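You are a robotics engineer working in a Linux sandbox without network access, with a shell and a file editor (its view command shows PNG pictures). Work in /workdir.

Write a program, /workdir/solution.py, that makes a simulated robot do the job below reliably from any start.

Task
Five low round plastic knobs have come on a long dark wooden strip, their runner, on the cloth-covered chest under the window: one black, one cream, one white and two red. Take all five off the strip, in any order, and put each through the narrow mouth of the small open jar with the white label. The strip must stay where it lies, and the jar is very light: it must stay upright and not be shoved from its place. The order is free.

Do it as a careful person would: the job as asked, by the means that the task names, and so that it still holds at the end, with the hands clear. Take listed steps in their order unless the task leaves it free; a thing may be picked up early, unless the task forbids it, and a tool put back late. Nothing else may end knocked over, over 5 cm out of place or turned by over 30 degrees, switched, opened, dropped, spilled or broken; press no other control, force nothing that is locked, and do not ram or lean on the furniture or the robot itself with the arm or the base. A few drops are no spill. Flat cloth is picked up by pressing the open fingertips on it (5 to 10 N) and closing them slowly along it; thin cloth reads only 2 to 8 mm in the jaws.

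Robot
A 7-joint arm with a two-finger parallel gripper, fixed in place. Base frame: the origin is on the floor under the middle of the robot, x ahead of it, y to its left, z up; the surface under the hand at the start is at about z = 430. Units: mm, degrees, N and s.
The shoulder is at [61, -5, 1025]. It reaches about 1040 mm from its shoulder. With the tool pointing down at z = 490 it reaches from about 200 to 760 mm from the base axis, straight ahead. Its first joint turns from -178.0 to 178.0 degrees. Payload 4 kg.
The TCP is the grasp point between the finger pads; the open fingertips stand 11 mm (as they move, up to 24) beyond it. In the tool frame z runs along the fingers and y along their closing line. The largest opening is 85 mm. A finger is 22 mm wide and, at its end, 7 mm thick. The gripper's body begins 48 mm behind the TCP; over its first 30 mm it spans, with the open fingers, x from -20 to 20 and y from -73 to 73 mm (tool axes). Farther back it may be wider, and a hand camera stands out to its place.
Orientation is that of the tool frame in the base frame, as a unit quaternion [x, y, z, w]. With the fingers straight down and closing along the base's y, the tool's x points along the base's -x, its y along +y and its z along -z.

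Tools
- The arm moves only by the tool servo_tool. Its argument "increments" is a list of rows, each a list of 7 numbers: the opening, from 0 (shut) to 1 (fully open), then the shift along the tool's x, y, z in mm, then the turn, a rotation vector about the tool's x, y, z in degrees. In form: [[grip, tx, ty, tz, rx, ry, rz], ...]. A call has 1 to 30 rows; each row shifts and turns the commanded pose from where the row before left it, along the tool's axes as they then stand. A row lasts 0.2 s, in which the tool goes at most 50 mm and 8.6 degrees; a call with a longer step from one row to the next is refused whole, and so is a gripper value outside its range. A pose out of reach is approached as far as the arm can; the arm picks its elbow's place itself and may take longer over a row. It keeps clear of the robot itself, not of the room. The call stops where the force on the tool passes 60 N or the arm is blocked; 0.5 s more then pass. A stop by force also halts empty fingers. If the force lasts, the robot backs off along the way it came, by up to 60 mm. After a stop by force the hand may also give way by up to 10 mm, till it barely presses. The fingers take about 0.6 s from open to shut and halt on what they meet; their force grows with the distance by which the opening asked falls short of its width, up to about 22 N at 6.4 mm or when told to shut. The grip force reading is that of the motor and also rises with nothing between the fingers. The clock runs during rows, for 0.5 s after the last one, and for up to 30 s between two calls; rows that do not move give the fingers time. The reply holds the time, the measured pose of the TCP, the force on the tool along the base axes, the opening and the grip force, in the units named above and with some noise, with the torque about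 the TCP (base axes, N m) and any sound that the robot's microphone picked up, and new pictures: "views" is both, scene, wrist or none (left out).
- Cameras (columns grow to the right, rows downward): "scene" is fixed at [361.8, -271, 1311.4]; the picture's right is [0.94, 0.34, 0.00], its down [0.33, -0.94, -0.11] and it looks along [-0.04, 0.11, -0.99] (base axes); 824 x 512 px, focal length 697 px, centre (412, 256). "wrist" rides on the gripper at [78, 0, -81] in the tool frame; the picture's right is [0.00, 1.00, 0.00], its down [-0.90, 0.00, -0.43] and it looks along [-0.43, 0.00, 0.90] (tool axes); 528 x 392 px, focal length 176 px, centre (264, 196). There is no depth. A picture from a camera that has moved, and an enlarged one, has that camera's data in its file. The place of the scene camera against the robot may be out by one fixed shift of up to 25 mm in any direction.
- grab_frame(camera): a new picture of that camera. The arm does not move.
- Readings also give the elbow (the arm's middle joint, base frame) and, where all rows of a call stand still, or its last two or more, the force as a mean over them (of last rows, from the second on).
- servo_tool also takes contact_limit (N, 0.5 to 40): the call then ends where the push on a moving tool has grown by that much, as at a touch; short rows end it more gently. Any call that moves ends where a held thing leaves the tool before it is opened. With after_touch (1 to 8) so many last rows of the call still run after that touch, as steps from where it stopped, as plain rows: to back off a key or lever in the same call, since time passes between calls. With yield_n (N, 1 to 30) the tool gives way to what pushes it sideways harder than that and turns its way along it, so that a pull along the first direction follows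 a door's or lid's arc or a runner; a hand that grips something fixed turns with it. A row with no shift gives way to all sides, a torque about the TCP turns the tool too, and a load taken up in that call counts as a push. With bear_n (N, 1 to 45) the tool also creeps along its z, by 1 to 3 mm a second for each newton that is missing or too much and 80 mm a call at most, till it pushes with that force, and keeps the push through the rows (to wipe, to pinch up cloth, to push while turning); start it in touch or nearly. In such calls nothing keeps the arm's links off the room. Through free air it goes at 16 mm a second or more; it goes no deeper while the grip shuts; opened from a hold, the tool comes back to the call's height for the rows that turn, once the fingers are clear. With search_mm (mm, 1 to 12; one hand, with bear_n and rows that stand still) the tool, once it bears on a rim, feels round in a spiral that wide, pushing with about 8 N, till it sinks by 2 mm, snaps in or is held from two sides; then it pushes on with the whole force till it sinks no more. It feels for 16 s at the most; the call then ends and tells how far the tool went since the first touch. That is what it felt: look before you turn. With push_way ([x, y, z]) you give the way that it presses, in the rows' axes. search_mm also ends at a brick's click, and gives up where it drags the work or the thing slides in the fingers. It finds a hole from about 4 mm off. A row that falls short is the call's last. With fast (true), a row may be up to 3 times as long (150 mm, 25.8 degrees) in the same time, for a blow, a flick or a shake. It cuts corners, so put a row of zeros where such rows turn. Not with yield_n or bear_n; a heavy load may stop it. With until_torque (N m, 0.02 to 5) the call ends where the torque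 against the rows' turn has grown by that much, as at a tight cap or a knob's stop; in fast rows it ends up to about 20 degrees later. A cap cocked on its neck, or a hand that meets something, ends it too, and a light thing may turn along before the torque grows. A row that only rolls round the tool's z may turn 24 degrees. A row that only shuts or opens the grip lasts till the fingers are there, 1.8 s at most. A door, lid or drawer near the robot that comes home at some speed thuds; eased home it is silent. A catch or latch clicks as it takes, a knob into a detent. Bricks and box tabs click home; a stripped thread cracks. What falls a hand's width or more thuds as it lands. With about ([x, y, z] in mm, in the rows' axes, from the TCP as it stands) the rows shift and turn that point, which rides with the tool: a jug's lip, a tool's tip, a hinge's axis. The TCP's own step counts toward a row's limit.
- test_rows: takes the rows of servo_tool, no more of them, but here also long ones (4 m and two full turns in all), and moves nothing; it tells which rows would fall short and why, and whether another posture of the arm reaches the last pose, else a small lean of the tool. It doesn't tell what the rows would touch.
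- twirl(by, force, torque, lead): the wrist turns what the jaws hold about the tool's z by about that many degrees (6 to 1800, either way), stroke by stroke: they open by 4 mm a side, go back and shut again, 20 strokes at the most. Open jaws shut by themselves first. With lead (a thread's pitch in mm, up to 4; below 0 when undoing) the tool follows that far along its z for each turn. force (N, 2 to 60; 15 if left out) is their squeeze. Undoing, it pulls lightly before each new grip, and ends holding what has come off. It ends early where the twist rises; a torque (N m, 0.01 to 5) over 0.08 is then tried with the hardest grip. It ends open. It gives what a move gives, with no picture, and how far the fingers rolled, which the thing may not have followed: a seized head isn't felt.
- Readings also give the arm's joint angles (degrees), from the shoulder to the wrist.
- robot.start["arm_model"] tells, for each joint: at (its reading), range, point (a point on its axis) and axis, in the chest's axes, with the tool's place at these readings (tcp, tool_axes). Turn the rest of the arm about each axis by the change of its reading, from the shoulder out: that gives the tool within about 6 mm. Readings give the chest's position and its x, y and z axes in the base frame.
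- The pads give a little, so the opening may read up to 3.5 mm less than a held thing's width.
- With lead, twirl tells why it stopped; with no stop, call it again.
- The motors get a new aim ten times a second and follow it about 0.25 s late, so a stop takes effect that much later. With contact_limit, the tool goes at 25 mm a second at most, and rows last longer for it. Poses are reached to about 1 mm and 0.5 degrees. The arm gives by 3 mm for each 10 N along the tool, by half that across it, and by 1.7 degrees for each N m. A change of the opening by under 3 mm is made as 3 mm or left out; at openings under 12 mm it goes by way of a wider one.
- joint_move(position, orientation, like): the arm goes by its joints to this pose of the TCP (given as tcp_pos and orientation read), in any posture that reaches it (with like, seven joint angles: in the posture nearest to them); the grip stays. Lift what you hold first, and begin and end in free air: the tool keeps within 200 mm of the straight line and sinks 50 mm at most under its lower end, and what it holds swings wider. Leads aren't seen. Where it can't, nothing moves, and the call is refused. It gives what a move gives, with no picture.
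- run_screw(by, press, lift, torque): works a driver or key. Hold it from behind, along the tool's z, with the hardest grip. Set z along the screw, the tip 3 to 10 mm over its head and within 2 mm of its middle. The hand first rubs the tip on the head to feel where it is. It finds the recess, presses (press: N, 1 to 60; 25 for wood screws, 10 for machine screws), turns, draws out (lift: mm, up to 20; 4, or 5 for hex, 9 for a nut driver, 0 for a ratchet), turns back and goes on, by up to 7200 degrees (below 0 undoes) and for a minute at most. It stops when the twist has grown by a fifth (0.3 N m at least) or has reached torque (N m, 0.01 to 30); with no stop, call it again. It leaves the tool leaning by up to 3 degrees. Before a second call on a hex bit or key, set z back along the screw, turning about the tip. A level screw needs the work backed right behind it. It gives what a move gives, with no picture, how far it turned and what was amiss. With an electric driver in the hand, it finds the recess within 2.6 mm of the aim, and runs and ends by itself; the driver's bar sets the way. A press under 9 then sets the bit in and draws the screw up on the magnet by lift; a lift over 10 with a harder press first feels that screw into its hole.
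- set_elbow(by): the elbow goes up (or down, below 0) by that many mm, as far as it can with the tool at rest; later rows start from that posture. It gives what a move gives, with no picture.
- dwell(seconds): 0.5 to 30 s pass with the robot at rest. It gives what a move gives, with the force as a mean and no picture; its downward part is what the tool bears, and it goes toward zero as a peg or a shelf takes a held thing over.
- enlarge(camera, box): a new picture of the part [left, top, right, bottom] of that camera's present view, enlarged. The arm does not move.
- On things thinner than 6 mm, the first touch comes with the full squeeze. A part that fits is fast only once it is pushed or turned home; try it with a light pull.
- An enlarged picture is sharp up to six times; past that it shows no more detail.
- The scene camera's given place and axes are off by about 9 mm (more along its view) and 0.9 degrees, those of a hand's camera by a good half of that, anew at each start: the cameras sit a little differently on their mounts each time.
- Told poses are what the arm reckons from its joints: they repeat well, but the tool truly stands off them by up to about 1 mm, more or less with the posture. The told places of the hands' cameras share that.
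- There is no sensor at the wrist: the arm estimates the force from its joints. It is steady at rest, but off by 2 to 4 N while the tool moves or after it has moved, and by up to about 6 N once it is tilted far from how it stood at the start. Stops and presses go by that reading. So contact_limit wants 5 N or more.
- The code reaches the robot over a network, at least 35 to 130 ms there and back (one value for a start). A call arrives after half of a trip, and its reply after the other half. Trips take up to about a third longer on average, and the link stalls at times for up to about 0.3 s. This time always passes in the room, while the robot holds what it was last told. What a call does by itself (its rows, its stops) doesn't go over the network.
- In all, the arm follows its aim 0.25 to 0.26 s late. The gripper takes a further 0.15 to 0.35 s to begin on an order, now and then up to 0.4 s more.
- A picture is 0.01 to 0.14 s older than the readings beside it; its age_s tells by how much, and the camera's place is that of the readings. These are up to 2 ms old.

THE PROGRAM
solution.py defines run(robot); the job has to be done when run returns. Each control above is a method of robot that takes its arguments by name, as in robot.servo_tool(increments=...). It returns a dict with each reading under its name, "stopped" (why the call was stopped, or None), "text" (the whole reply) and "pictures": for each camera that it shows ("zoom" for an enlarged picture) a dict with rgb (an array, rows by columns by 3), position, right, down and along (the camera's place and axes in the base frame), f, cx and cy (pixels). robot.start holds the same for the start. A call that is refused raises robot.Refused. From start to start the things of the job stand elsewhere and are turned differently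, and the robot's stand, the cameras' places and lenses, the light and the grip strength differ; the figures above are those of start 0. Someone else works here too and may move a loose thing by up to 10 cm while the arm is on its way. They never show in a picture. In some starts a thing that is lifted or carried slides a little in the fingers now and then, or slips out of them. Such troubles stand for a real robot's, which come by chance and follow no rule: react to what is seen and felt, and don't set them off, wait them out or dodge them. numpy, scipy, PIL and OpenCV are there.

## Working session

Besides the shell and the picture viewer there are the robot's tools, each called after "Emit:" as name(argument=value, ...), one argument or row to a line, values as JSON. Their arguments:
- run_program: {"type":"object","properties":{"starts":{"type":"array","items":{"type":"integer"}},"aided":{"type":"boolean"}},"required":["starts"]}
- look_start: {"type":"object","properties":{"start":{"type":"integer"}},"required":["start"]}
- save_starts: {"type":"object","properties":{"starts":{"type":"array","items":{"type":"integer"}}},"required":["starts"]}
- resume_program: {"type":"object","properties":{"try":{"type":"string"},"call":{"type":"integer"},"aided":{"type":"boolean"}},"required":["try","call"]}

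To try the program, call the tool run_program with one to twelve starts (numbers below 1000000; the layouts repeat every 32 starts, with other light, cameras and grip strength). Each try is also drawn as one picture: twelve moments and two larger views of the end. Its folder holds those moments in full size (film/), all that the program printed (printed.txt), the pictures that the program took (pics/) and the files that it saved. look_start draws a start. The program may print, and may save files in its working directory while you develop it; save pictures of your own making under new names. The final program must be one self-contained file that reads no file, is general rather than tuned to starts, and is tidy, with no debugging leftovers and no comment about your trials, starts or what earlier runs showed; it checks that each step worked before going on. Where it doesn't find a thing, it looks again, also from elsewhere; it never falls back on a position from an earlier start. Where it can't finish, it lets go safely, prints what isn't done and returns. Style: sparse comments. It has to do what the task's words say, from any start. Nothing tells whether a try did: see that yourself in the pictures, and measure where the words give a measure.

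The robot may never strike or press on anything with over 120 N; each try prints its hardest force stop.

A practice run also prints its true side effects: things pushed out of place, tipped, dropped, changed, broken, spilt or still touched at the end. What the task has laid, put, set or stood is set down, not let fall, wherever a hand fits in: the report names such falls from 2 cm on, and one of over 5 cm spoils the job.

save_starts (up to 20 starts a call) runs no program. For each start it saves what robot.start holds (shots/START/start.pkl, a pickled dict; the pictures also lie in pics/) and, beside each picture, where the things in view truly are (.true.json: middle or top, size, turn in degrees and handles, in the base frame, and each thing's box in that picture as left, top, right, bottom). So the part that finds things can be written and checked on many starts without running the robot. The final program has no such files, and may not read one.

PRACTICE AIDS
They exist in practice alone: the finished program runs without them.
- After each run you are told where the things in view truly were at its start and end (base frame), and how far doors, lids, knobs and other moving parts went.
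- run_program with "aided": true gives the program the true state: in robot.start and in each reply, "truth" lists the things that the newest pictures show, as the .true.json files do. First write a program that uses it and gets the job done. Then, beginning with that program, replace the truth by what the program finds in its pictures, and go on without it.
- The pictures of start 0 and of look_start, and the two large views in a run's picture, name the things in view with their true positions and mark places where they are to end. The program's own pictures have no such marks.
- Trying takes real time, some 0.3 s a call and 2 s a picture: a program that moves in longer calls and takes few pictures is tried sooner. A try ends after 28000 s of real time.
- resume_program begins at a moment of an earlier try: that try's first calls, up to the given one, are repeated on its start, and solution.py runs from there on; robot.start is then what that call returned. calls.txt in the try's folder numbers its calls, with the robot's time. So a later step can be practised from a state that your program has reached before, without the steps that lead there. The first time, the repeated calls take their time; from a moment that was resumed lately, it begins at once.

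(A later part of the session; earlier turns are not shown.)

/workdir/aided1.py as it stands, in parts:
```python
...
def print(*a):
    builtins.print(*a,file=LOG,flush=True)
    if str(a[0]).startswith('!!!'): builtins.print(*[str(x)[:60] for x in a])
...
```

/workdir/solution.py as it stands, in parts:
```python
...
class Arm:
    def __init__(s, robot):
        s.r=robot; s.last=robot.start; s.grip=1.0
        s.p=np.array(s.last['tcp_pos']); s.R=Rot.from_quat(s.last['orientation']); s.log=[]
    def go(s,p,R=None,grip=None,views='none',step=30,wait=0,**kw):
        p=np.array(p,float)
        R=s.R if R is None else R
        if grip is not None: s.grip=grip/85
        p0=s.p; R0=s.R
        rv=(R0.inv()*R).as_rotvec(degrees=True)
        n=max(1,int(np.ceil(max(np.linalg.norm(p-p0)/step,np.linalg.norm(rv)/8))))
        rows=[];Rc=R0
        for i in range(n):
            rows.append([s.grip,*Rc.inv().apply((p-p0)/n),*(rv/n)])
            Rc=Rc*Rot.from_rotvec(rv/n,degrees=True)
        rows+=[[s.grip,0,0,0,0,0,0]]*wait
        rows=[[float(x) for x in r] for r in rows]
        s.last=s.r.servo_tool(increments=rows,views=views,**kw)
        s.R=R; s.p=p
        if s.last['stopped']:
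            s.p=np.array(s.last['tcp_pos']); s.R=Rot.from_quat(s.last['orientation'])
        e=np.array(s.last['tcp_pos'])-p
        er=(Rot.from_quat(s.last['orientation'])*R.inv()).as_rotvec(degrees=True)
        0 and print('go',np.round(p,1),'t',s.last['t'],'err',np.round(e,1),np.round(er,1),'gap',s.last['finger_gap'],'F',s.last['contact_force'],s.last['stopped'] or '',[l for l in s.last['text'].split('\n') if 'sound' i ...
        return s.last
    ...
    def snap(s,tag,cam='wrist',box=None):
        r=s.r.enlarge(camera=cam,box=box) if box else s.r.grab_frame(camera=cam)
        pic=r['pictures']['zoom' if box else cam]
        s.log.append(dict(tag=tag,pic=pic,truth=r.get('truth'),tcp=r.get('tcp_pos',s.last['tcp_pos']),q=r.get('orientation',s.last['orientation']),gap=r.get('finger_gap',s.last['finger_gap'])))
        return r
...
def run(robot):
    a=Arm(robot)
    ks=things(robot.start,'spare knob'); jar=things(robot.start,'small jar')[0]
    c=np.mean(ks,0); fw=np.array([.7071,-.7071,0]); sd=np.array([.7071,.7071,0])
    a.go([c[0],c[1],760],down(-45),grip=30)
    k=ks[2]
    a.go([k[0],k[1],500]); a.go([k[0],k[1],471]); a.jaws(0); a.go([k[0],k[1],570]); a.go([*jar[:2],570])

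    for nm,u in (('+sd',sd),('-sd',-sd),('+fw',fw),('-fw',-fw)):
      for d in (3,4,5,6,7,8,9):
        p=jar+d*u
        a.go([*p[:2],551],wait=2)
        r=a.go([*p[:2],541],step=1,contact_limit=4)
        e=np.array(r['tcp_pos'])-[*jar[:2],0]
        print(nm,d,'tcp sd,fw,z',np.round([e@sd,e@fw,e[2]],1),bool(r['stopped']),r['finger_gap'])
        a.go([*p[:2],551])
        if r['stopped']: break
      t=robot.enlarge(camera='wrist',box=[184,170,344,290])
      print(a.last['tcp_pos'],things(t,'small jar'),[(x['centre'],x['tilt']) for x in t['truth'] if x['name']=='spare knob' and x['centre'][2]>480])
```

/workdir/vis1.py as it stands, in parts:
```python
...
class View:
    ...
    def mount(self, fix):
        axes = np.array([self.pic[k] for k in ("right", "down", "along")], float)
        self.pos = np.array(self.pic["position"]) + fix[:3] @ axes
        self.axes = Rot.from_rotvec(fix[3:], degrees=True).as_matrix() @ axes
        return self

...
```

```bash
cd /workdir; cat > core.py <<'E'
"""Takes the five knobs off their strip and puts each through the mouth of the small jar."""
from itertools import combinations

import cv2
import numpy as np
from scipy.optimize import least_squares
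from scipy.spatial.transform import Rotation as Rot

KNOBS = 5
TOLD_SURFACE = 430.0
STRIP_H = 12.0
SKIRT_R, CAP_R, KNOB_H = 12.3, 7.3, 15.0
JAR_R, JAR_H = 29.0, 86.0
RING_RADII, RING_H = (21.5, 24.4), 68.0  # the bright ring below the jar's clear neck

GRIP_H = 29.0  # TCP over a gripped knob's foot: the fingertips just clear the skirt
RELEASE_H = 27.0  # TCP over the jar's rim: the skirt is in the mouth, the fingers are not
HOVER_H, SURVEY_H = 58.0, 200.0
NARROW, WIDE, OPEN = 31.0, 41.0, 85.0
TOUCH = 6.0
UP = np.array([0.0, 0.0, 1.0])


class Trouble(Exception):
    pass


def at(point, z):
    return np.array([point[0], point[1], z], float)


def apart(a, b):
    return float(np.hypot(a[0] - b[0], a[1] - b[1]))


def heading(yaw):
    return np.array([np.cos(np.radians(yaw)), np.sin(np.radians(yaw)), 0.0])


def downward(yaw):
    """Fingers down, with the hand camera trailing behind heading(yaw)."""
    return Rot.from_euler("z", yaw, degrees=True) * Rot.from_quat([0, 1, 0, 0])


def fingertip(gap):
    """How far the fingertips stand beyond the TCP at this opening."""
    return np.sqrt(57.5 ** 2 - (gap / 2 - 5.7) ** 2) - 33.0


def circle(centre, radius):
    a = np.linspace(0, 2 * np.pi, 32, endpoint=False)
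    return centre + radius * np.c_[np.cos(a), np.sin(a), 0 * a]


class View:
    """A picture with its camera; fix is the mount's error (shift, turn) in the camera's axes."""

    def __init__(self, pic, fix=np.zeros(6)):
        self.pic = pic
        self.middle = np.array([pic["cx"], pic["cy"]]) - 0.5
        self.image = cv2.GaussianBlur(np.log(pic["rgb"].astype(np.float32) + 10), (0, 0), 0.8)
        self.mount(fix)

    def mount(self, fix):
        axes = np.array([self.pic[k] for k in ("right", "down", "along")], float)
        self.pos = np.array(self.pic["position"]) + fix[:3] @ axes
        self.axes = Rot.from_rotvec(fix[3:], degrees=True).as_matrix() @ axes
        return self

    def project(self, points):
        q = (points - self.pos) @ self.axes.T
        return self.pic["f"] * q[..., :2] / np.maximum(q[..., 2:], 1.0) + self.middle

    def ground(self, pixel, z):
        ray = np.r_[(pixel - self.middle) / self.pic["f"], 1] @ self.axes
        return self.pos + ray * (z - self.pos[2]) / ray[2]

    def sample(self, points):
        """Log colours at a 2-D array of points, and which of them are in the picture."""
        u = self.project(points).astype(np.float32)
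        colours = cv2.remap(self.image, u[..., 0], u[..., 1], cv2.INTER_LINEAR, borderMode=cv2.BORDER_REPLICATE)
        return colours, ((u > 2) & (u < np.array(self.image.shape[1::-1]) - 3)).all(-1)

    def colour(self, centre, radius):
        return np.median(self.sample(circle(centre, radius)[None])[0][0], axis=0)

    def ring_map(self, centre, half, radii, res):
        """For each point of a level grid: how well the edges round it follow circles of these radii."""
        image, seen = self.sample(grid(centre, half, res))
        blur = max(0.5 * res, 0.7)
        image = cv2.GaussianBlur(image, (0, 0), blur)
        gx, gy = (cv2.Sobel(image, -1, *order) * res / 8 for order in ((1, 0), (0, 1)))
        edges = (gx + 1j * gy) ** 2
        edges = edges.sum(-1) * seen / (np.abs(edges).sum(-1) + 0.005)
        n = int((max(radii) + 3) * res)
        y, x = np.mgrid[-n:n + 1, -n:n + 1]
        weight = sum(np.exp(-0.5 * ((np.hypot(x, y) - r * res) / blur) ** 2) for r in radii)
        kernel = weight / weight.sum() * np.exp(2j * np.arctan2(y, x))
        return sum(cv2.filter2D(part(edges).astype(np.float32), -1, part(kernel), borderType=cv2.BORDER_CONSTANT)
                   for part in (np.real, np.imag))

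    def knobs(self, centre, half, res=2):
        """Upright knobs standing at the height of centre, as (score, foot), best first."""
        score = (0.65 * self.ring_map(centre + UP, half, [SKIRT_R], res)
                 + 0.35 * self.ring_map(centre + KNOB_H * UP, half, [CAP_R], res))
        return peaks(score, centre, res, 0.5)

    def jars(self, centre, half, res=2):
        """Open jars whose ring is at the height of centre, as (score, middle of the ring)."""
        rings = peaks(self.ring_map(centre, half, RING_RADII, res), centre, res, 0.45)
        return [(score, p) for score, p in rings
                if (self.colour(p, np.mean(RING_RADII)) - self.colour(p, RING_RADII[0] - 3)).mean() > 0.15]


def grid(centre, half, res):
    steps = np.arange(-int(half * res), int(half * res) + 1) / res
    x, y = np.meshgrid(steps, steps)
    return centre + np.dstack([x, y, 0 * x])


def peaks(score, centre, res, least):
    top = (score == cv2.dilate(score, np.ones((16 * res + 1,) * 2))) & (score > least)
    top[[0, -1]] = top[:, [0, -1]] = False
    found = []
    for i, j in zip(*np.nonzero(top)):
        shift = [(a - c) / (2 * (a - 2 * b + c) - 1e-9) for a, b, c in (score[i, j - 1:j + 2], score[i - 1:i + 2, j])]
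        found.append((float(score[i, j]), centre + np.r_[np.array([j, i]) + shift - len(score) // 2, 0] / res))
    return sorted(found, key=lambda f: -f[0])


def best_row(knobs):
    """The best straight row of three or more knobs, as (score, one end, other end)."""
    best = (0.0, None, None)
    for (_, a), (_, b) in combinations(knobs[:15], 2):
        length = apart(a, b)
        scores = [score for score, p in knobs if apart(p, a) + apart(p, b) < length + 1.5]
        if length < 230 and len(scores) >= 3 and sum(scores) > best[0]:
            best = (sum(scores), a, b)
    return best


class Arm:
    """Straight moves of the hand, and enlarged pictures from its camera."""

    def __init__(self, robot):
        self.robot = robot
        self.reply = robot.start
        self.opening = OPEN
        self.pos, self.rot = self.measured()
        self.fix = np.zeros(6)
        self.lens = robot.start["pictures"]["wrist"]
        self.eye = self.rot.inv().apply(self.lens["position"] - self.pos)
        self.eye_axes = self.rot.inv().apply([self.lens[k] for k in ("right", "down", "along")])

    def measured(self):
        return np.array(self.reply["tcp_pos"], float), Rot.from_quat(self.reply["orientation"])

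    def holding(self):
        return self.opening == 0 and self.reply["finger_gap"] > 8

    def move(self, pos, rot=None, gap=None, step=25.0, limit=None):
        """Goes straight to the pose; tells whether it got there."""
        rot = self.rot if rot is None else rot
        self.opening = self.opening if gap is None else gap
        turn = (self.rot.inv() * rot).as_rotvec(degrees=True)
        n = int(max(np.linalg.norm(pos - self.pos) / step, np.linalg.norm(turn) / 7)) + 1
        rows = []
        for i in range(n):
            now = self.rot * Rot.from_rotvec(turn * i / n, degrees=True)
            rows.append([self.opening / OPEN, *now.inv().apply((pos - self.pos) / n).tolist(), *(turn / n).tolist()])
        guard = {"contact_limit": limit} if limit else {}
        for i in range(0, n, 30):
            self.reply = self.robot.servo_tool(increments=rows[i:i + 30], views="none", **guard)
            if self.reply["stopped"]:
                break
        p, r = self.measured()
        arrived = not self.reply["stopped"] and np.linalg.norm(p - pos) < 3 and (r.inv() * rot).magnitude() < 0.04
        self.pos, self.rot = (np.array(pos, float), rot) if arrived else (p, r)
        return arrived

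    def rise(self, z):
        return self.pos[2] >= z or self.move(at(self.pos, z))

    def jaws(self, gap):
        self.opening = gap
        self.reply = self.robot.servo_tool(increments=[[gap / OPEN, 0, 0, 0, 0, 0, 0]] * 3, views="none")

    def look(self, target, radius):
        """The hand camera's view of what lies within radius of target."""
        q = self.eye_axes @ (self.rot.inv().apply(target - self.pos) - self.eye)
        size = np.array(self.lens["rgb"].shape[1::-1])
        half = size / size[1] * np.clip(self.lens["f"] * radius / q[2], size[1] / 12, size[1] / 2)
        middle = np.clip(self.lens["f"] * q[:2] / q[2] + [self.lens["cx"], self.lens["cy"]], half, size - half)
        box = [int(round(v)) for v in (*(middle - half), *(middle + half))]
        return View(self.robot.enlarge(camera="wrist", box=box)["pictures"]["zoom"], self.fix)


class Job:
    def __init__(self, robot):
        self.robot = robot
        self.arm = Arm(robot)
        self.top = TOLD_SURFACE + STRIP_H
        self.felt = False
        self.done = 0
        self.mid = self.yaw = self.jar = self.taken_from = None
        self.views = []

    def ring_z(self):
        return self.top - STRIP_H + RING_H

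    def survey_pos(self):
        return at(self.mid + 30 * heading(self.yaw), self.top + SURVEY_H)

    def look_over(self):
        return self.arm.look(at(self.mid + 55 * heading(self.yaw), self.top), 150)

    def travel(self, pos, rot=None, gap=None, limit=None):
        if not self.arm.move(pos, rot, gap, limit=limit):
            self.arm.rise(self.arm.pos[2] + 20)
            if not self.arm.move(pos, rot, gap, limit=12):
                raise Trouble("the hand's way is blocked")

    # Finding the strip and the jar

    def take_row(self, row):
        _, a, b = row
        self.mid = (a + b) / 2
        across = np.cross(b - a, UP)
        across *= np.sign(across @ self.mid)
        self.yaw = np.degrees(np.arctan2(across[1], across[0]))

    def overviews(self):
        """Wide views of the room: the fixed camera's first, then again with the hand elsewhere."""
        yield View(self.robot.start["pictures"]["scene"])
        home, rot = self.arm.pos, self.arm.rot
        inward = -at(home, 0) / np.hypot(*home[:2])
        for shift in (0 * UP, 100 * inward, 100 * (inward + np.cross(UP, inward)), 100 * (inward - np.cross(UP, inward))):
            self.arm.move(home + shift, rot, limit=12)
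            yield self.arm.look(at(self.arm.pos, self.top), 300)
            yield View(self.robot.grab_frame(camera="scene")["pictures"]["scene"])

    def find_strip(self):
        cruise = max(self.arm.pos[2], self.top + 320)
        for view in self.overviews():
            row = best_row(view.knobs(view.ground(view.middle, self.top), 500, res=1))
            if not row[0]:
                continue
            self.take_row(row)
            self.arm.rise(cruise)
            self.travel(at(self.mid, cruise), downward(self.yaw), OPEN, limit=15)
            self.travel(self.survey_pos(), limit=15)
            view = self.look_over()
            row = max((best_row(view.knobs(at(self.mid, self.top + dz), 180, res=1)) for dz in range(-60, 61, 6)),
                      key=lambda r: r[0])
            if row[0]:
                self.take_row(row)
                self.top = self.mid[2]
                return
            self.arm.rise(cruise)
        raise Trouble("the strip with the knobs was not found")

    def scan(self):
        """Views of the work with the hand turned three ways, each with the pose it was taken from."""
        views = []
        for turn, drop in ((-40, 50), (40, 50), (0, 0)):
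            self.arm.move(self.survey_pos() - drop * UP, downward(self.yaw + turn), OPEN)
            views.append((self.arm.pos, self.arm.rot, self.look_over()))
        return views

    def calibrate(self):
        """Finds the hand camera's true mount: the one with which all scanned views agree."""
        views = [view for _, _, view in self.views]
        centre = self.mid + 55 * heading(self.yaw)
        for _ in range(2):
            marks = []
            for view in views:
                view.mount(self.arm.fix)
                seen = view.knobs(at(centre, self.top), 170) + view.jars(at(centre, self.ring_z()), 170)[:1]
                for _, p in seen:
                    mark = next((m for m in marks if np.linalg.norm(m[0] - p) < 20), None)
                    if mark is None:
                        marks.append(mark := (p, []))
                    mark[1].append((view, view.project(p)))
            marks = [m for m in marks if len(m[1]) > 1]
            if len(marks) < 3:
                return False

            def misfit(fix):
                for view in views:
                    view.mount(fix)
                places = [np.array([view.ground(pixel, p[2])[:2] for view, pixel in seen]) for p, seen in marks]
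                return np.concatenate([(q - q.mean(0)).ravel() / 0.3 for q in places] + [fix[:3] / 15, fix[3:] / 0.6])

            fit = least_squares(misfit, self.arm.fix, loss="soft_l1")
            self.arm.fix = fit.x
        self.misfit = misfit(fit.x)
        return np.median(np.abs(self.misfit)) < 3

    def find_jar(self, view):
        jars = view.jars(at(self.mid if self.jar is None else self.jar, self.ring_z()), 250)
        if jars:
            self.jar = jars[0][1]
        return bool(jars)

    def search_jar(self):
        """Looks for the jar from over the strip, with the hand turned and at two heights."""
        for height in (SURVEY_H, SURVEY_H + 100):
            for turn in (0, -40, 40):
                self.arm.move(at(self.survey_pos(), self.top + height), downward(self.yaw + turn), limit=15)
                if self.find_jar(self.arm.look(at(self.arm.pos + 60 * heading(self.yaw + turn), self.top), 250)):
                    return
        raise Trouble("the jar was not found")

    def upright_knobs(self, view, centre, half, heights):
        found = sorted((f for z in heights for f in view.knobs(at(centre, z), half)), key=lambda f: -f[0])
        knobs = []
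        for _, p in found:
            if all(apart(p, q) > 18 for q in knobs) and apart(p, self.jar) > JAR_R + 6:
                knobs.append(p)
        return knobs

    def survey(self):
        self.arm.rise(self.top + 125)
        self.travel(self.survey_pos(), downward(self.yaw), OPEN)
        view = self.look_over()
        if not self.find_jar(view):
            self.search_jar()
        return self.upright_knobs(view, self.mid + 55 * heading(self.yaw), 180, (self.top, self.top - STRIP_H))

    # Taking a knob

    def approach(self, knob, others, gap):
        """The hand's yaw that leaves most room beside the fingers at this knob, as (merit, yaw)."""
        def merit(turn):
            def room(p, half, radius):
                local = downward(self.yaw + turn).inv().apply(p - knob)[:2]
                return np.linalg.norm(np.maximum(np.abs(local) - half, 0)) - radius

            rooms = [room(p, (11, gap / 2 + 7), SKIRT_R) for p in others if apart(p, knob) > 18]
            return min(6, room(self.jar, (20, gap / 2 + 35), JAR_R), *rooms) - abs(turn) / 40

        return max((merit(turn), self.yaw + turn) for turn in range(-80, 81, 10))

    def feel(self, place):
        """Lowers the open fingers round a knob until they touch; gives the height of what it stands on."""
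        tip = fingertip(WIDE)
        self.arm.jaws(WIDE)
        self.arm.move(place + (tip + 16) * UP, limit=TOUCH)
        missed = self.arm.move(place + (tip - 16) * UP, step=1.1, limit=TOUCH)
        z = self.arm.pos[2] - tip
        self.arm.move(self.arm.pos + 8 * UP)
        return None if missed else z

    def hover(self, knob, yaw):
        """Looks at a knob from close by; gives its foot and its neighbours, or None if it has gone."""
        self.travel(at(knob, max(self.arm.pos[2] - 80, knob[2] + HOVER_H)), downward(yaw), NARROW)
        if not self.arm.move(knob + HOVER_H * UP, limit=10):
            return None
        view = self.arm.look(knob + 5 * UP, 45)
        near = self.upright_knobs(view, knob, 60, knob[2] + np.arange(-12, 13, 2))
        knob = next((p for p in near if apart(p, knob) < 12), None)
        if knob is not None and abs(knob[2] - self.top) < 5:
            level = self.upright_knobs(view, knob, 25, [self.top])
            knob = min(level, key=lambda p: apart(p, knob), default=knob)
        return None if knob is None else (knob, near)

    def pick(self, knobs):
        gap = NARROW if self.felt else WIDE
        knob = max(knobs, key=lambda p: self.approach(p, knobs, gap)[0] - apart(p, self.jar) / 200)
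        seen = self.hover(knob, self.approach(knob, knobs, gap)[1])
        if seen is None:
            return False
        knob, near = seen
        on_strip = abs(knob[2] - self.top) < 1
        gap = NARROW if self.felt and on_strip else WIDE
        yaw = self.approach(knob, knobs + near, gap)[1]
        self.travel(knob + HOVER_H * UP, downward(yaw))
        if gap == WIDE:
            z = self.feel(knob)
            if z is None:
                return False
            if on_strip:
                self.top, self.felt = z, True
                self.calibrate()
                self.jar[2] = self.ring_z()
            knob[2] = z
        if not self.arm.move(knob + GRIP_H * UP, limit=TOUCH):
            return False
        self.arm.jaws(0)
        self.taken_from = (self.arm.pos, self.arm.rot)
        return self.arm.holding()

    # Putting it into the jar

    def carry(self, pos, rot=None, **how):
        return self.arm.move(pos, rot, **how) and self.arm.holding()

    def deliver(self):
        arm, rot = self.arm, downward(self.yaw)
        rim = self.top - STRIP_H + JAR_H
        if not self.carry(at(arm.pos, max(arm.pos[2], self.top + GRIP_H) + 22), step=11):
            return False
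        share = max(0.0, 1 - 70 / apart(arm.pos, self.jar))
        if not self.carry(at(arm.pos + share * (self.jar - arm.pos), rim + 50)):
            return False
        for _ in range(4):
            aim = self.jar
            if not self.carry(at(aim + 10 * heading(self.yaw), rim + 58), rot):
                return False
            jars = arm.look(aim, 42).jars(aim, 45, res=3)
            if jars and apart(jars[0][1], aim) < 10:
                self.jar = jars[0][1]
                return self.release(rim)
            if not self.find_jar(arm.look(aim, 150)):
                self.search_jar()
        raise Trouble("the jar's mouth could not be made out")

    def release(self, rim):
        arm = self.arm
        for shift in (0, 3, -3):
            aim = self.jar + shift * heading(self.yaw)
            if not self.carry(at(aim, rim + RELEASE_H + 14)):
                return False
            if self.carry(at(aim, rim + RELEASE_H), step=2, limit=TOUCH):
                arm.jaws(24)
                arm.jaws(0)
                if not arm.holding():
                    return True
            if not arm.holding():
                return False
            arm.rise(rim + RELEASE_H + 14)
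        raise Trouble("a knob does not go through the jar's mouth")

    def put_back(self):
        pos, rot = self.taken_from
        self.arm.rise(self.top + 130)
        self.arm.move(at(pos, self.arm.pos[2]), rot, limit=15)
        self.arm.move(pos, step=4, limit=TOUCH)
        self.arm.jaws(NARROW)

    def work(self):
        self.find_strip()
        for _ in range(3):
            self.views = self.scan()
            if self.calibrate():
                break
        else:
            raise Trouble("the hand camera's views do not agree")
        for _ in range(4 * KNOBS):
            knobs = self.survey()
            if not knobs:
                return
            if self.pick(knobs) and self.deliver():
                self.done += 1
            elif self.arm.holding():
                self.put_back()
            elif self.arm.opening == 0:
                self.arm.jaws(24)

    def withdraw(self):
        if self.arm.holding():
            self.put_back()
        self.arm.rise(self.top + 130)


def run(robot):
    job = Job(robot)
    try:
        job.work()
    except (Trouble, robot.Refused) as trouble:
        print("Stopped:", trouble)
    job.withdraw()
    if job.done >= KNOBS:
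        print("All five knobs are in the jar.")
    else:
        print(f"Not done: {KNOBS - job.done} of the {KNOBS} knobs did not get into the jar as far as could be seen.")
E
cat > devtail.py <<'E'


# ---- dev logging ----
_LOG = open('log.txt', 'w')
np.set_printoptions(precision=1, suppress=True, linewidth=200)
def _log(*a): print(*a, file=_LOG, flush=True)
def _wrap(cls, name, show):
    f = getattr(cls, name)
    def g(self, *a, **k):
        r = f(self, *a, **k)
        _log(name, show(self, r, a, k))
        return r
    setattr(cls, name, g)
def _snd(s): return [l[:90] for l in s.reply['text'].split('\n') if 'sound' in l or 'hear' in l] or ''
_wrap(Arm, 'move', lambda s, r, a, k: f"{np.array(a[0])} {r} t{s.reply['t']} e{s.measured()[0]-a[0]} g{s.reply['finger_gap']} F{s.reply['contact_force']} j7 {s.reply['joint angles'][6]} {s.reply['stopped'] or ''} {_snd(s)}")
_wrap(Arm, 'jaws', lambda s, r, a, k: f"{a} {s.reply['finger_gap']} {s.reply['grip_force']} {_snd(s)}")
_wrap(Job, 'calibrate', lambda s, r, a, k: f"{r} {s.arm.fix.round(2).tolist()} top {s.top:.1f} n {len(s.misfit)} med {np.median(np.abs(s.misfit)):.2f} max {np.abs(s.misfit).max():.2f}")
_wrap(Job, 'survey', lambda s, r, a, k: f"{np.array(r).round(1).tolist()} jar {s.jar}")
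_wrap(Job, 'hover', lambda s, r, a, k: f"{a} -> {r}")
for _n in ('feel', 'pick', 'deliver', 'find_strip', 'search_jar', 'put_back'):
    _wrap(Job, _n, lambda s, r, a, k: f"{r} jar {s.jar} top {s.top:.1f} yaw {s.yaw:.1f}")
E
cat core.py devtail.py > solution.py; python -c "import solution"; rm -f log.txt
```

```text
(no output)
```

Emit:
run_program(
  starts=[100],
)

```text
start 100: the program ran to its end; ended at 158 s after 102 calls; force stops 0; side effects: none; picture: runs/010_start100/film.png
truly, at the start (base frame, mm): spare knob middle [538.0, -91.0, 449.0], turned -45.0 degrees; small jar middle [517.0, -273.0, 473.0], turned -134.0 degrees; spare knob middle [504.0, -125.0, 449.0], turned -45.0 degrees; spare knob middle [470.0, -159.0, 449.0], turned -45.0 degrees; spare knob middle [436.0, -193.0, 449.0], turned -45.0 degrees; spare knob middle [402.0, -227.0, 449.0], turned -45.0 degrees; laptop space bar middle [320.0, -468.0, 743.0], slid to -0.0 (shut 0.0, open 2.0); laptop middle [300.0, -514.0, 743.0], turned -153.0 degrees; laptop record key middle [370.0, -504.0, 761.0], slid to -0.0 (shut 0.0, open 2.0); effects board down footswitch middle [508.0, -421.0, 510.0], slid to -0.0 (shut 0.0, open 3.0); laptop stand middle [313.0, -579.0, 602.0], turned -153.0 degrees; effects cable middle [529.0, -544.0, 567.0]; effects board level knob middle [520.0, -537.0, 521.0], turned to 150.0 degrees (shut 0.0, open 300.0); effects board middle [351.0, -586.0, 500.0], turned -153.0 degrees; effects board tone knob middle [545.0, -520.0, 520.0], turned to 150.0 degrees (shut 0.0, open 300.0); dry fingerboard middle [470.0, -159.0, 436.0], turned -135.0 degrees
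truly, at the end (base frame, mm): spare knob middle [505.0, -283.0, 458.0], turned -51.0 degrees; small jar middle [517.0, -273.0, 473.0], turned -134.0 degrees; spare knob middle [525.0, -285.0, 448.0], turned -81.0 degrees; dry fingerboard middle [470.0, -159.0, 436.0], turned -135.0 degrees; effects board down footswitch middle [508.0, -421.0, 510.0], slid to -0.0 (shut 0.0, open 3.0); manuscript book middle [750.0, -168.0, 743.0], turned -116.0 degrees; music stand middle [799.0, -192.0, 692.0], turned -116.0 degrees; mouse mat middle [711.0, -139.0, 440.0], turned -118.0 degrees; coiled string middle [618.0, -341.0, 433.0], turned -135.0 degrees; effects board up footswitch middle [424.0, -464.0, 510.0], slid to -0.0 (shut 0.0, open 3.0); small jar lid middle [601.0, -418.0, 439.0], turned -134.0 degrees; computer mouse middle [762.0, -165.0, 452.0], turned -100.0 degrees; laptop space bar middle [320.0, -468.0, 743.0], slid to -0.0 (shut 0.0, open 2.0); effects board drive knob middle [574.0, -510.0, 521.0], turned to 150.0 degrees (shut 0.0, open 300.0); effects board tone knob middle [545.0, -520.0, 520.0], turned to 150.0 degrees (shut 0.0, open 300.0); effects cable middle [529.0, -544.0, 567.0]
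truly, parts that move: laptop space bar slides from 0 (shut) to 2 (open) mm: -0 at the start, -0 to -0 on the way, -0 at the end; laptop record key slides from 0 (shut) to 2 (open) mm: -0 at the start, -0 to -0 on the way, -0 at the end; effects board down footswitch slides from 0 (shut) to 3 (open) mm: -0 at the start, -0 to -0 on the way, -0 at the end; effects board level knob turns from 0 (shut) to 300 (open) degrees: 150 at the start, 150 to 150 on the way, 150 at the end; effects board tone knob turns from 0 (shut) to 300 (open) degrees: 150 at the start, 150 to 150 on the way, 150 at the end; effects board drive knob turns from 0 (shut) to 300 (open) degrees: 150 at the start, 150 to 150 on the way, 150 at the end; effects board up footswitch slides from 0 (shut) to 3 (open) mm: -0 at the start, -0 to -0 on the way, -0 at the end
All five knobs are in the jar.
```

```bash
cd /workdir; cut -c1-260 runs/010_start100/log.txt | head -70; cat runs/010_start100/printed.txt | head
```

```text
move [ 466.9 -140.5  782. ] True t11.1 e[-0.   0.1  0.4] g85.2 F[-0.3, 1.4, -2.0] j7 -174.2  
move [ 487.8 -162.   642. ] True t17.4 e[-0.5  0.5 -0.5] g85.2 F[0.0, -0.5, -1.5] j7 -158.8  
find_strip None jar None top 442.0 yaw -45.1
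move [ 488.5 -181.2  592. ] False t21.0 e[-0.3  2.1  4.6] g85.2 F[0.1, -0.7, -1.4] j7 -175.4  
move [ 488.5 -181.2  592. ] True t23.9 e[ 0.5 -0.3  0.2] g85.2 F[0.3, -0.2, -2.4] j7 -98.4  
move [ 488.5 -181.2  642. ] True t25.8 e[ 0.1 -0.7  0. ] g85.2 F[0.8, 0.7, -2.3] j7 -139.9  
calibrate True [3.58, -0.12, -11.11, 0.57, 0.1, 0.07] top 442.0 n 42 med 0.35 max 1.21
move [ 488.5 -181.2  642. ] True t28.8 e[-0.2 -0.4 -0.2] g85.2 F[0.7, 0.7, -2.1] j7 -139.7  
survey [[435.2, -193.2, 442.0], [503.8, -125.2, 442.0], [469.6, -159.5, 442.0], [537.3, -90.9, 442.0], [400.9, -227.2, 442.0]] jar [ 516.  -273.1  498. ]
move [ 435.2 -193.2  562. ] True t31.1 e[-0.5 -1.2  0.1] g31.6 F[0.0, 0.7, -1.4] j7 -126.3  
move [ 435.2 -193.2  500. ] True t34.2 e[ 0.1 -0.7 -0.1] g31.2 F[-0.9, 1.4, -1.1] j7 -126.4  
hover (array([ 435.2, -193.2,  442. ]), np.float64(-45.07771408727309)) -> (array([ 434.6, -192.6,  442. ]), [array([ 469. , -158.6,  442. ]), array([ 434.7, -192.6,  442. ]), array([ 400.2, -225.5,  444. ])])
move [ 434.6 -192.6  500. ] True t35.7 e[-0.1 -0.5  0.1] g31.6 F[-0.7, 1.4, -1.1] j7 -126.2  
jaws (41.0,) 41.5 0.1 
move [ 434.6 -192.6  480.6] True t38.5 e[ 0.1 -0.6  0. ] g41.5 F[-0.4, 1.2, -1.0] j7 -126.6  
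move [ 434.6 -192.6  448.6] False t42.8 e[-0.2 -0.5 14.8] g41.5 F[0.2, 0.6, 0.1] j7 -126.8 stopped in row 19: the force on the tool changed by as much as was asked; the commanded pose now lies on the row's line, as far along as the tool got 
move [ 434.4 -193.1  471.4] True t43.6 e[ 0.6  0.  -0.1] g41.5 F[0.9, 0.4, -1.3] j7 -126.5  
feel 440.8373326774173 jar [ 516.  -273.1  498. ] top 442.0 yaw -45.1
calibrate True [3.54, -0.82, -10.12, 0.62, 0.09, 0.07] top 440.8 n 42 med 0.35 max 1.03
move [ 434.6 -192.6  469.8] True t46.5 e[ 0.4 -0.6 -0.2] g41.5 F[0.8, 0.2, -1.2] j7 -126.6  
jaws (0,) 16.1 28.5 
pick True jar [ 516.  -273.1  496.8] top 440.8 yaw -45.1
move [ 434.6 -192.6  491.8] True t49.5 e[ 0.9 -0.4 -0.2] g16.1 F[0.8, 0.1, -2.0] j7 -126.2  
move [ 466.2 -223.8  564.8] True t51.0 e[-0.2 -0.4  0.4] g16.1 F[-0.3, 0.0, -1.5] j7 -132.1  
move [ 523.1 -280.2  572.8] True t52.6 e[-0.4 -0.3  0.6] g15.6 F[-0.1, 0.6, -0.9] j7 -143.2  
move [ 515.3 -271.8  555.8] True t53.5 e[-0.5 -0.5 -0. ] g15.6 F[-0.5, 1.0, -2.0] j7 -141.7  
move [ 515.3 -271.8  541.8] True t55.7 e[-0.5 -1.1 -0.5] g15.6 F[0.0, 0.8, -2.0] j7 -141.9  
jaws (24,) 24.4 0.1 
jaws (0,) 0.0 22.8 
deliver True jar [ 515.3 -271.8  496.8] top 440.8 yaw -45.1
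move [ 515.3 -271.8  565.8] True t59.7 e[-0.1 -0.3  0.5] g0.0 F[-0.2, 1.1, -1.6] j7 -141.7  
move [ 488.5 -181.2  640.8] True t61.5 e[-0.   0.7 -0.5] g85.2 F[0.9, 1.3, -2.0] j7 -140.0  
survey [[504.1, -125.7, 440.8], [469.9, -160.0, 440.8], [537.6, -91.4, 440.8], [401.3, -227.5, 440.8]] jar [ 516.4 -273.5  496.8]
move [ 469.9 -160.   560.8] True t64.3 e[ 0.  -0.1 -0.6] g30.8 F[-0.4, 0.7, -0.7] j7 -135.5  
move [ 469.9 -160.   498.8] True t67.4 e[ 0. -1. -1.] g30.4 F[0.2, 0.3, -2.7] j7 -135.5  
hover (array([ 469.9, -160. ,  440.8]), np.float64(-45.07771408727309)) -> (array([ 469.2, -158.7,  440.8]), [array([ 503.3, -124.5,  440.8]), array([ 470. , -159.5,  438.8])])
move [ 469.2 -158.7  498.8] True t68.9 e[ 0.6 -0.6 -0.6] g30.8 F[0.1, -0.1, -2.8] j7 -135.4  
move [ 469.2 -158.7  469.8] True t70.7 e[ 0.2 -1.3 -1.4] g30.8 F[0.5, -0.2, -1.6] j7 -135.8  
jaws (0,) 16.1 28.7 
pick True jar [ 516.4 -273.5  496.8] top 440.8 yaw -45.1
move [ 469.2 -158.7  491.8] True t73.5 e[ 0.9 -0.7 -0.7] g16.1 F[0.5, 0.4, -1.4] j7 -135.6  
move [ 489.7 -208.7  564.8] True t74.9 e[-0.  -1.  -0.9] g16.1 F[-0.2, 0.6, -1.4] j7 -137.7  
move [ 523.4 -280.6  572.8] True t76.3 e[-0.6 -1.  -0.5] g16.1 F[-0.7, 1.3, -1.0] j7 -143.5  
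move [ 515.3 -271.5  555.8] True t77.2 e[-0.  -1.1 -0.6] g16.1 F[-0.1, -0.1, -1.8] j7 -141.9  
move [ 515.3 -271.5  541.8] True t79.4 e[-0.2 -1.1 -1.8] g16.1 F[0.2, -0.8, -1.7] j7 -142.2  
jaws (24,) 24.0 0.0 
jaws (0,) 0.0 23.4 
deliver True jar [ 515.3 -271.5  496.8] top 440.8 yaw -45.1
move [ 515.3 -271.5  565.8] True t83.4 e[-0.  -0.7 -1.3] g0.0 F[0.4, 0.7, -1.8] j7 -141.9  
move [ 488.5 -181.2  640.8] True t85.0 e[-0.1 -0.1 -1.1] g85.2 F[1.2, -0.2, -1.7] j7 -139.9  
survey [[504.0, -125.3, 440.8], [537.5, -91.0, 440.8], [401.1, -227.2, 440.8]] jar [ 516.3 -273.   496.8]
move [ 401.1 -227.2  560.8] True t87.9 e[-0.3 -0.1 -1.5] g31.2 F[-0.4, -0.2, -1.6] j7 -118.0  
move [ 401.1 -227.2  498.8] True t91.0 e[ 0.1 -0.4 -1.8] g31.2 F[-0.3, -0.8, -0.7] j7 -118.6  
hover (array([ 401.1, -227.2,  440.8]), np.float64(-45.07771408727309)) -> (array([ 401.1, -226.5,  440.8]), [array([ 401.1, -226.5,  440.8])])
move [ 401.1 -226.5  498.8] True t92.4 e[ 0.5  0.  -1.6] g31.2 F[-0.2, -1.0, -0.8] j7 -118.6  
move [ 401.1 -226.5  469.8] True t94.2 e[ 0.5  0.2 -1.8] g31.2 F[0.2, -0.1, -1.9] j7 -119.3  
jaws (0,) 16.1 28.5 
pick True jar [ 516.3 -273.   496.8] top 440.8 yaw -45.1
move [ 401.1 -226.5  491.8] True t97.2 e[-0.2 -0.2 -1. ] g16.1 F[1.1, 0.8, -1.4] j7 -118.5  
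move [ 451.3 -246.8  564.8] True t98.7 e[ 0.2 -0.2 -0.9] g16.1 F[0.9, 0.8, -1.4] j7 -128.9  
move [ 523.3 -280.1  572.8] True t100.1 e[ 0.3 -0.9 -1.4] g16.1 F[-0.5, 0.6, -2.1] j7 -143.6  
move [ 515.4 -271.4  555.8] True t101.1 e[ 0.7 -0.7 -1.3] g16.1 F[-0.6, 0.8, -2.0] j7 -142.1  
move [ 515.4 -271.4  541.8] True t103.3 e[ 0.5 -0.7 -1.6] g16.1 F[0.4, 0.5, -1.5] j7 -142.2  
jaws (24,) 24.0 0.0 
jaws (0,) 0.0 23.4 
deliver True jar [ 515.4 -271.4  496.8] top 440.8 yaw -45.1
move [ 515.4 -271.4  565.8] True t107.0 e[ 0.5 -0.  -0.9] g0.0 F[0.4, 0.3, -1.9] j7 -141.9  
move [ 488.5 -181.2  640.8] True t108.7 e[ 0.2  0.3 -1.7] g85.2 F[-0.3, -0.5, -2.0] j7 -140.1  
survey [[504.2, -125.2, 440.8], [537.6, -91.0, 440.8]] jar [ 516.5 -273.   496.8]
move [ 504.2 -125.2  560.8] True t111.2 e[ 0.6 -0.3 -1.8] g30.8 F[-0.3, -0.4, -1.4] j7 -145.6  
All five knobs are in the jar.
```

View /workdir/runs/010_start100/film.png

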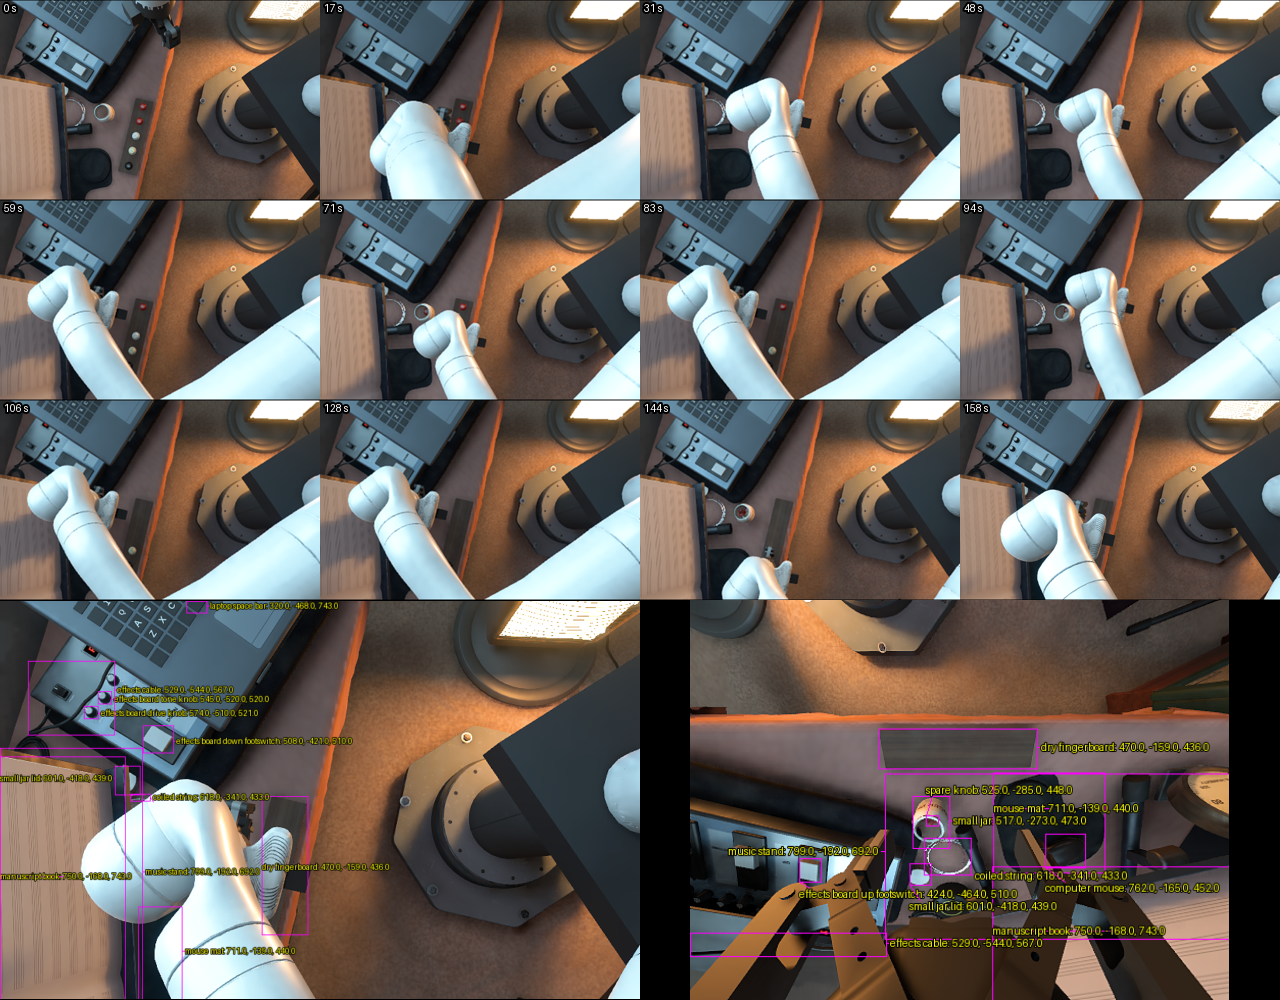

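```bash
cd /workdir; python - <<'E'
s=open('core.py').read()
def rep(a,b,n=1):
    global s
    assert s.count(a)>=1,a
    s=s.replace(a,b) if n==0 else s.replace(a,b,n)
rep('''        self.reply = robot.start
        self.opening = OPEN
        self.pos, self.rot = self.measured()
''','''        self.opening = OPEN
        self.note(robot.start)
''')
rep('''    def measured(self):
        return np.array(self.reply["tcp_pos"], float), Rot.from_quat(self.reply["orientation"])
''','''    def note(self, reply):
        self.reply = reply
        self.pos, self.rot = np.array(reply["tcp_pos"], float), Rot.from_quat(reply["orientation"])

    def turn_room(self):
        """How far the last joint can still yaw the hand, as (least, most)."""
        low, high = self.robot.start["arm_model"]["range"][-1]
        return low + 8 - self.reply["joint angles"][-1], high - 8 - self.reply["joint angles"][-1]
''')
rep('''        guard = {"contact_limit": limit} if limit else {}
        for i in range(0, n, 30):
            self.reply = self.robot.servo_tool(increments=rows[i:i + 30], views="none", **guard)
            if self.reply["stopped"]:
                break
        p, r = self.measured()
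        arrived = not self.reply["stopped"] and np.linalg.norm(p - pos) < 3 and (r.inv() * rot).magnitude() < 0.04
        self.pos, self.rot = (np.array(pos, float), rot) if arrived else (p, r)
        return arrived
''','''        rows.append([self.opening / OPEN] + [0.0] * 6)
        guard = {"contact_limit": limit} if limit else {}
        for i in range(0, len(rows), 30):
            self.note(self.robot.servo_tool(increments=rows[i:i + 30], views="none", **guard))
            if self.reply["stopped"]:
                return False
        return np.linalg.norm(self.pos - pos) < 4 and (self.rot.inv() * rot).magnitude() < 0.05
''')
rep('''self.reply = self.robot.servo_tool(increments=[[gap / OPEN, 0, 0, 0, 0, 0, 0]] * 3, views="none")''','''self.note(self.robot.servo_tool(increments=[[gap / OPEN] + [0.0] * 6] * 3, views="none"))''')
rep('''        for turn, drop in ((-40, 50), (40, 50), (0, 0)):
            self.arm.move''','''        least, most = self.arm.turn_room()
        for turn, drop in ((min(45, most), 50), (max(-45, least), 50), (0, 0)):
            self.arm.move''')
rep('''        view = self.look_over()
        if not self.find_jar(view):''','''        view = self.look_over()
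        self.turns = [t for t in range(-90, 91, 10) if t == 0 or np.clip(t, *self.arm.turn_room()) == t]
        if not self.find_jar(view):''')
rep('for turn in range(-80, 81, 10))','for turn in self.turns)')
rep('step=1.1','step=1.2')
open('core.py','w').write(s)
d=open('devtail.py').read().replace("s.measured()[0]","s.pos"); open('devtail.py','w').write(d)
E
cat core.py devtail.py > solution.py; python -c "import solution"; rm -f log.txt
```

```text
(no output)
```

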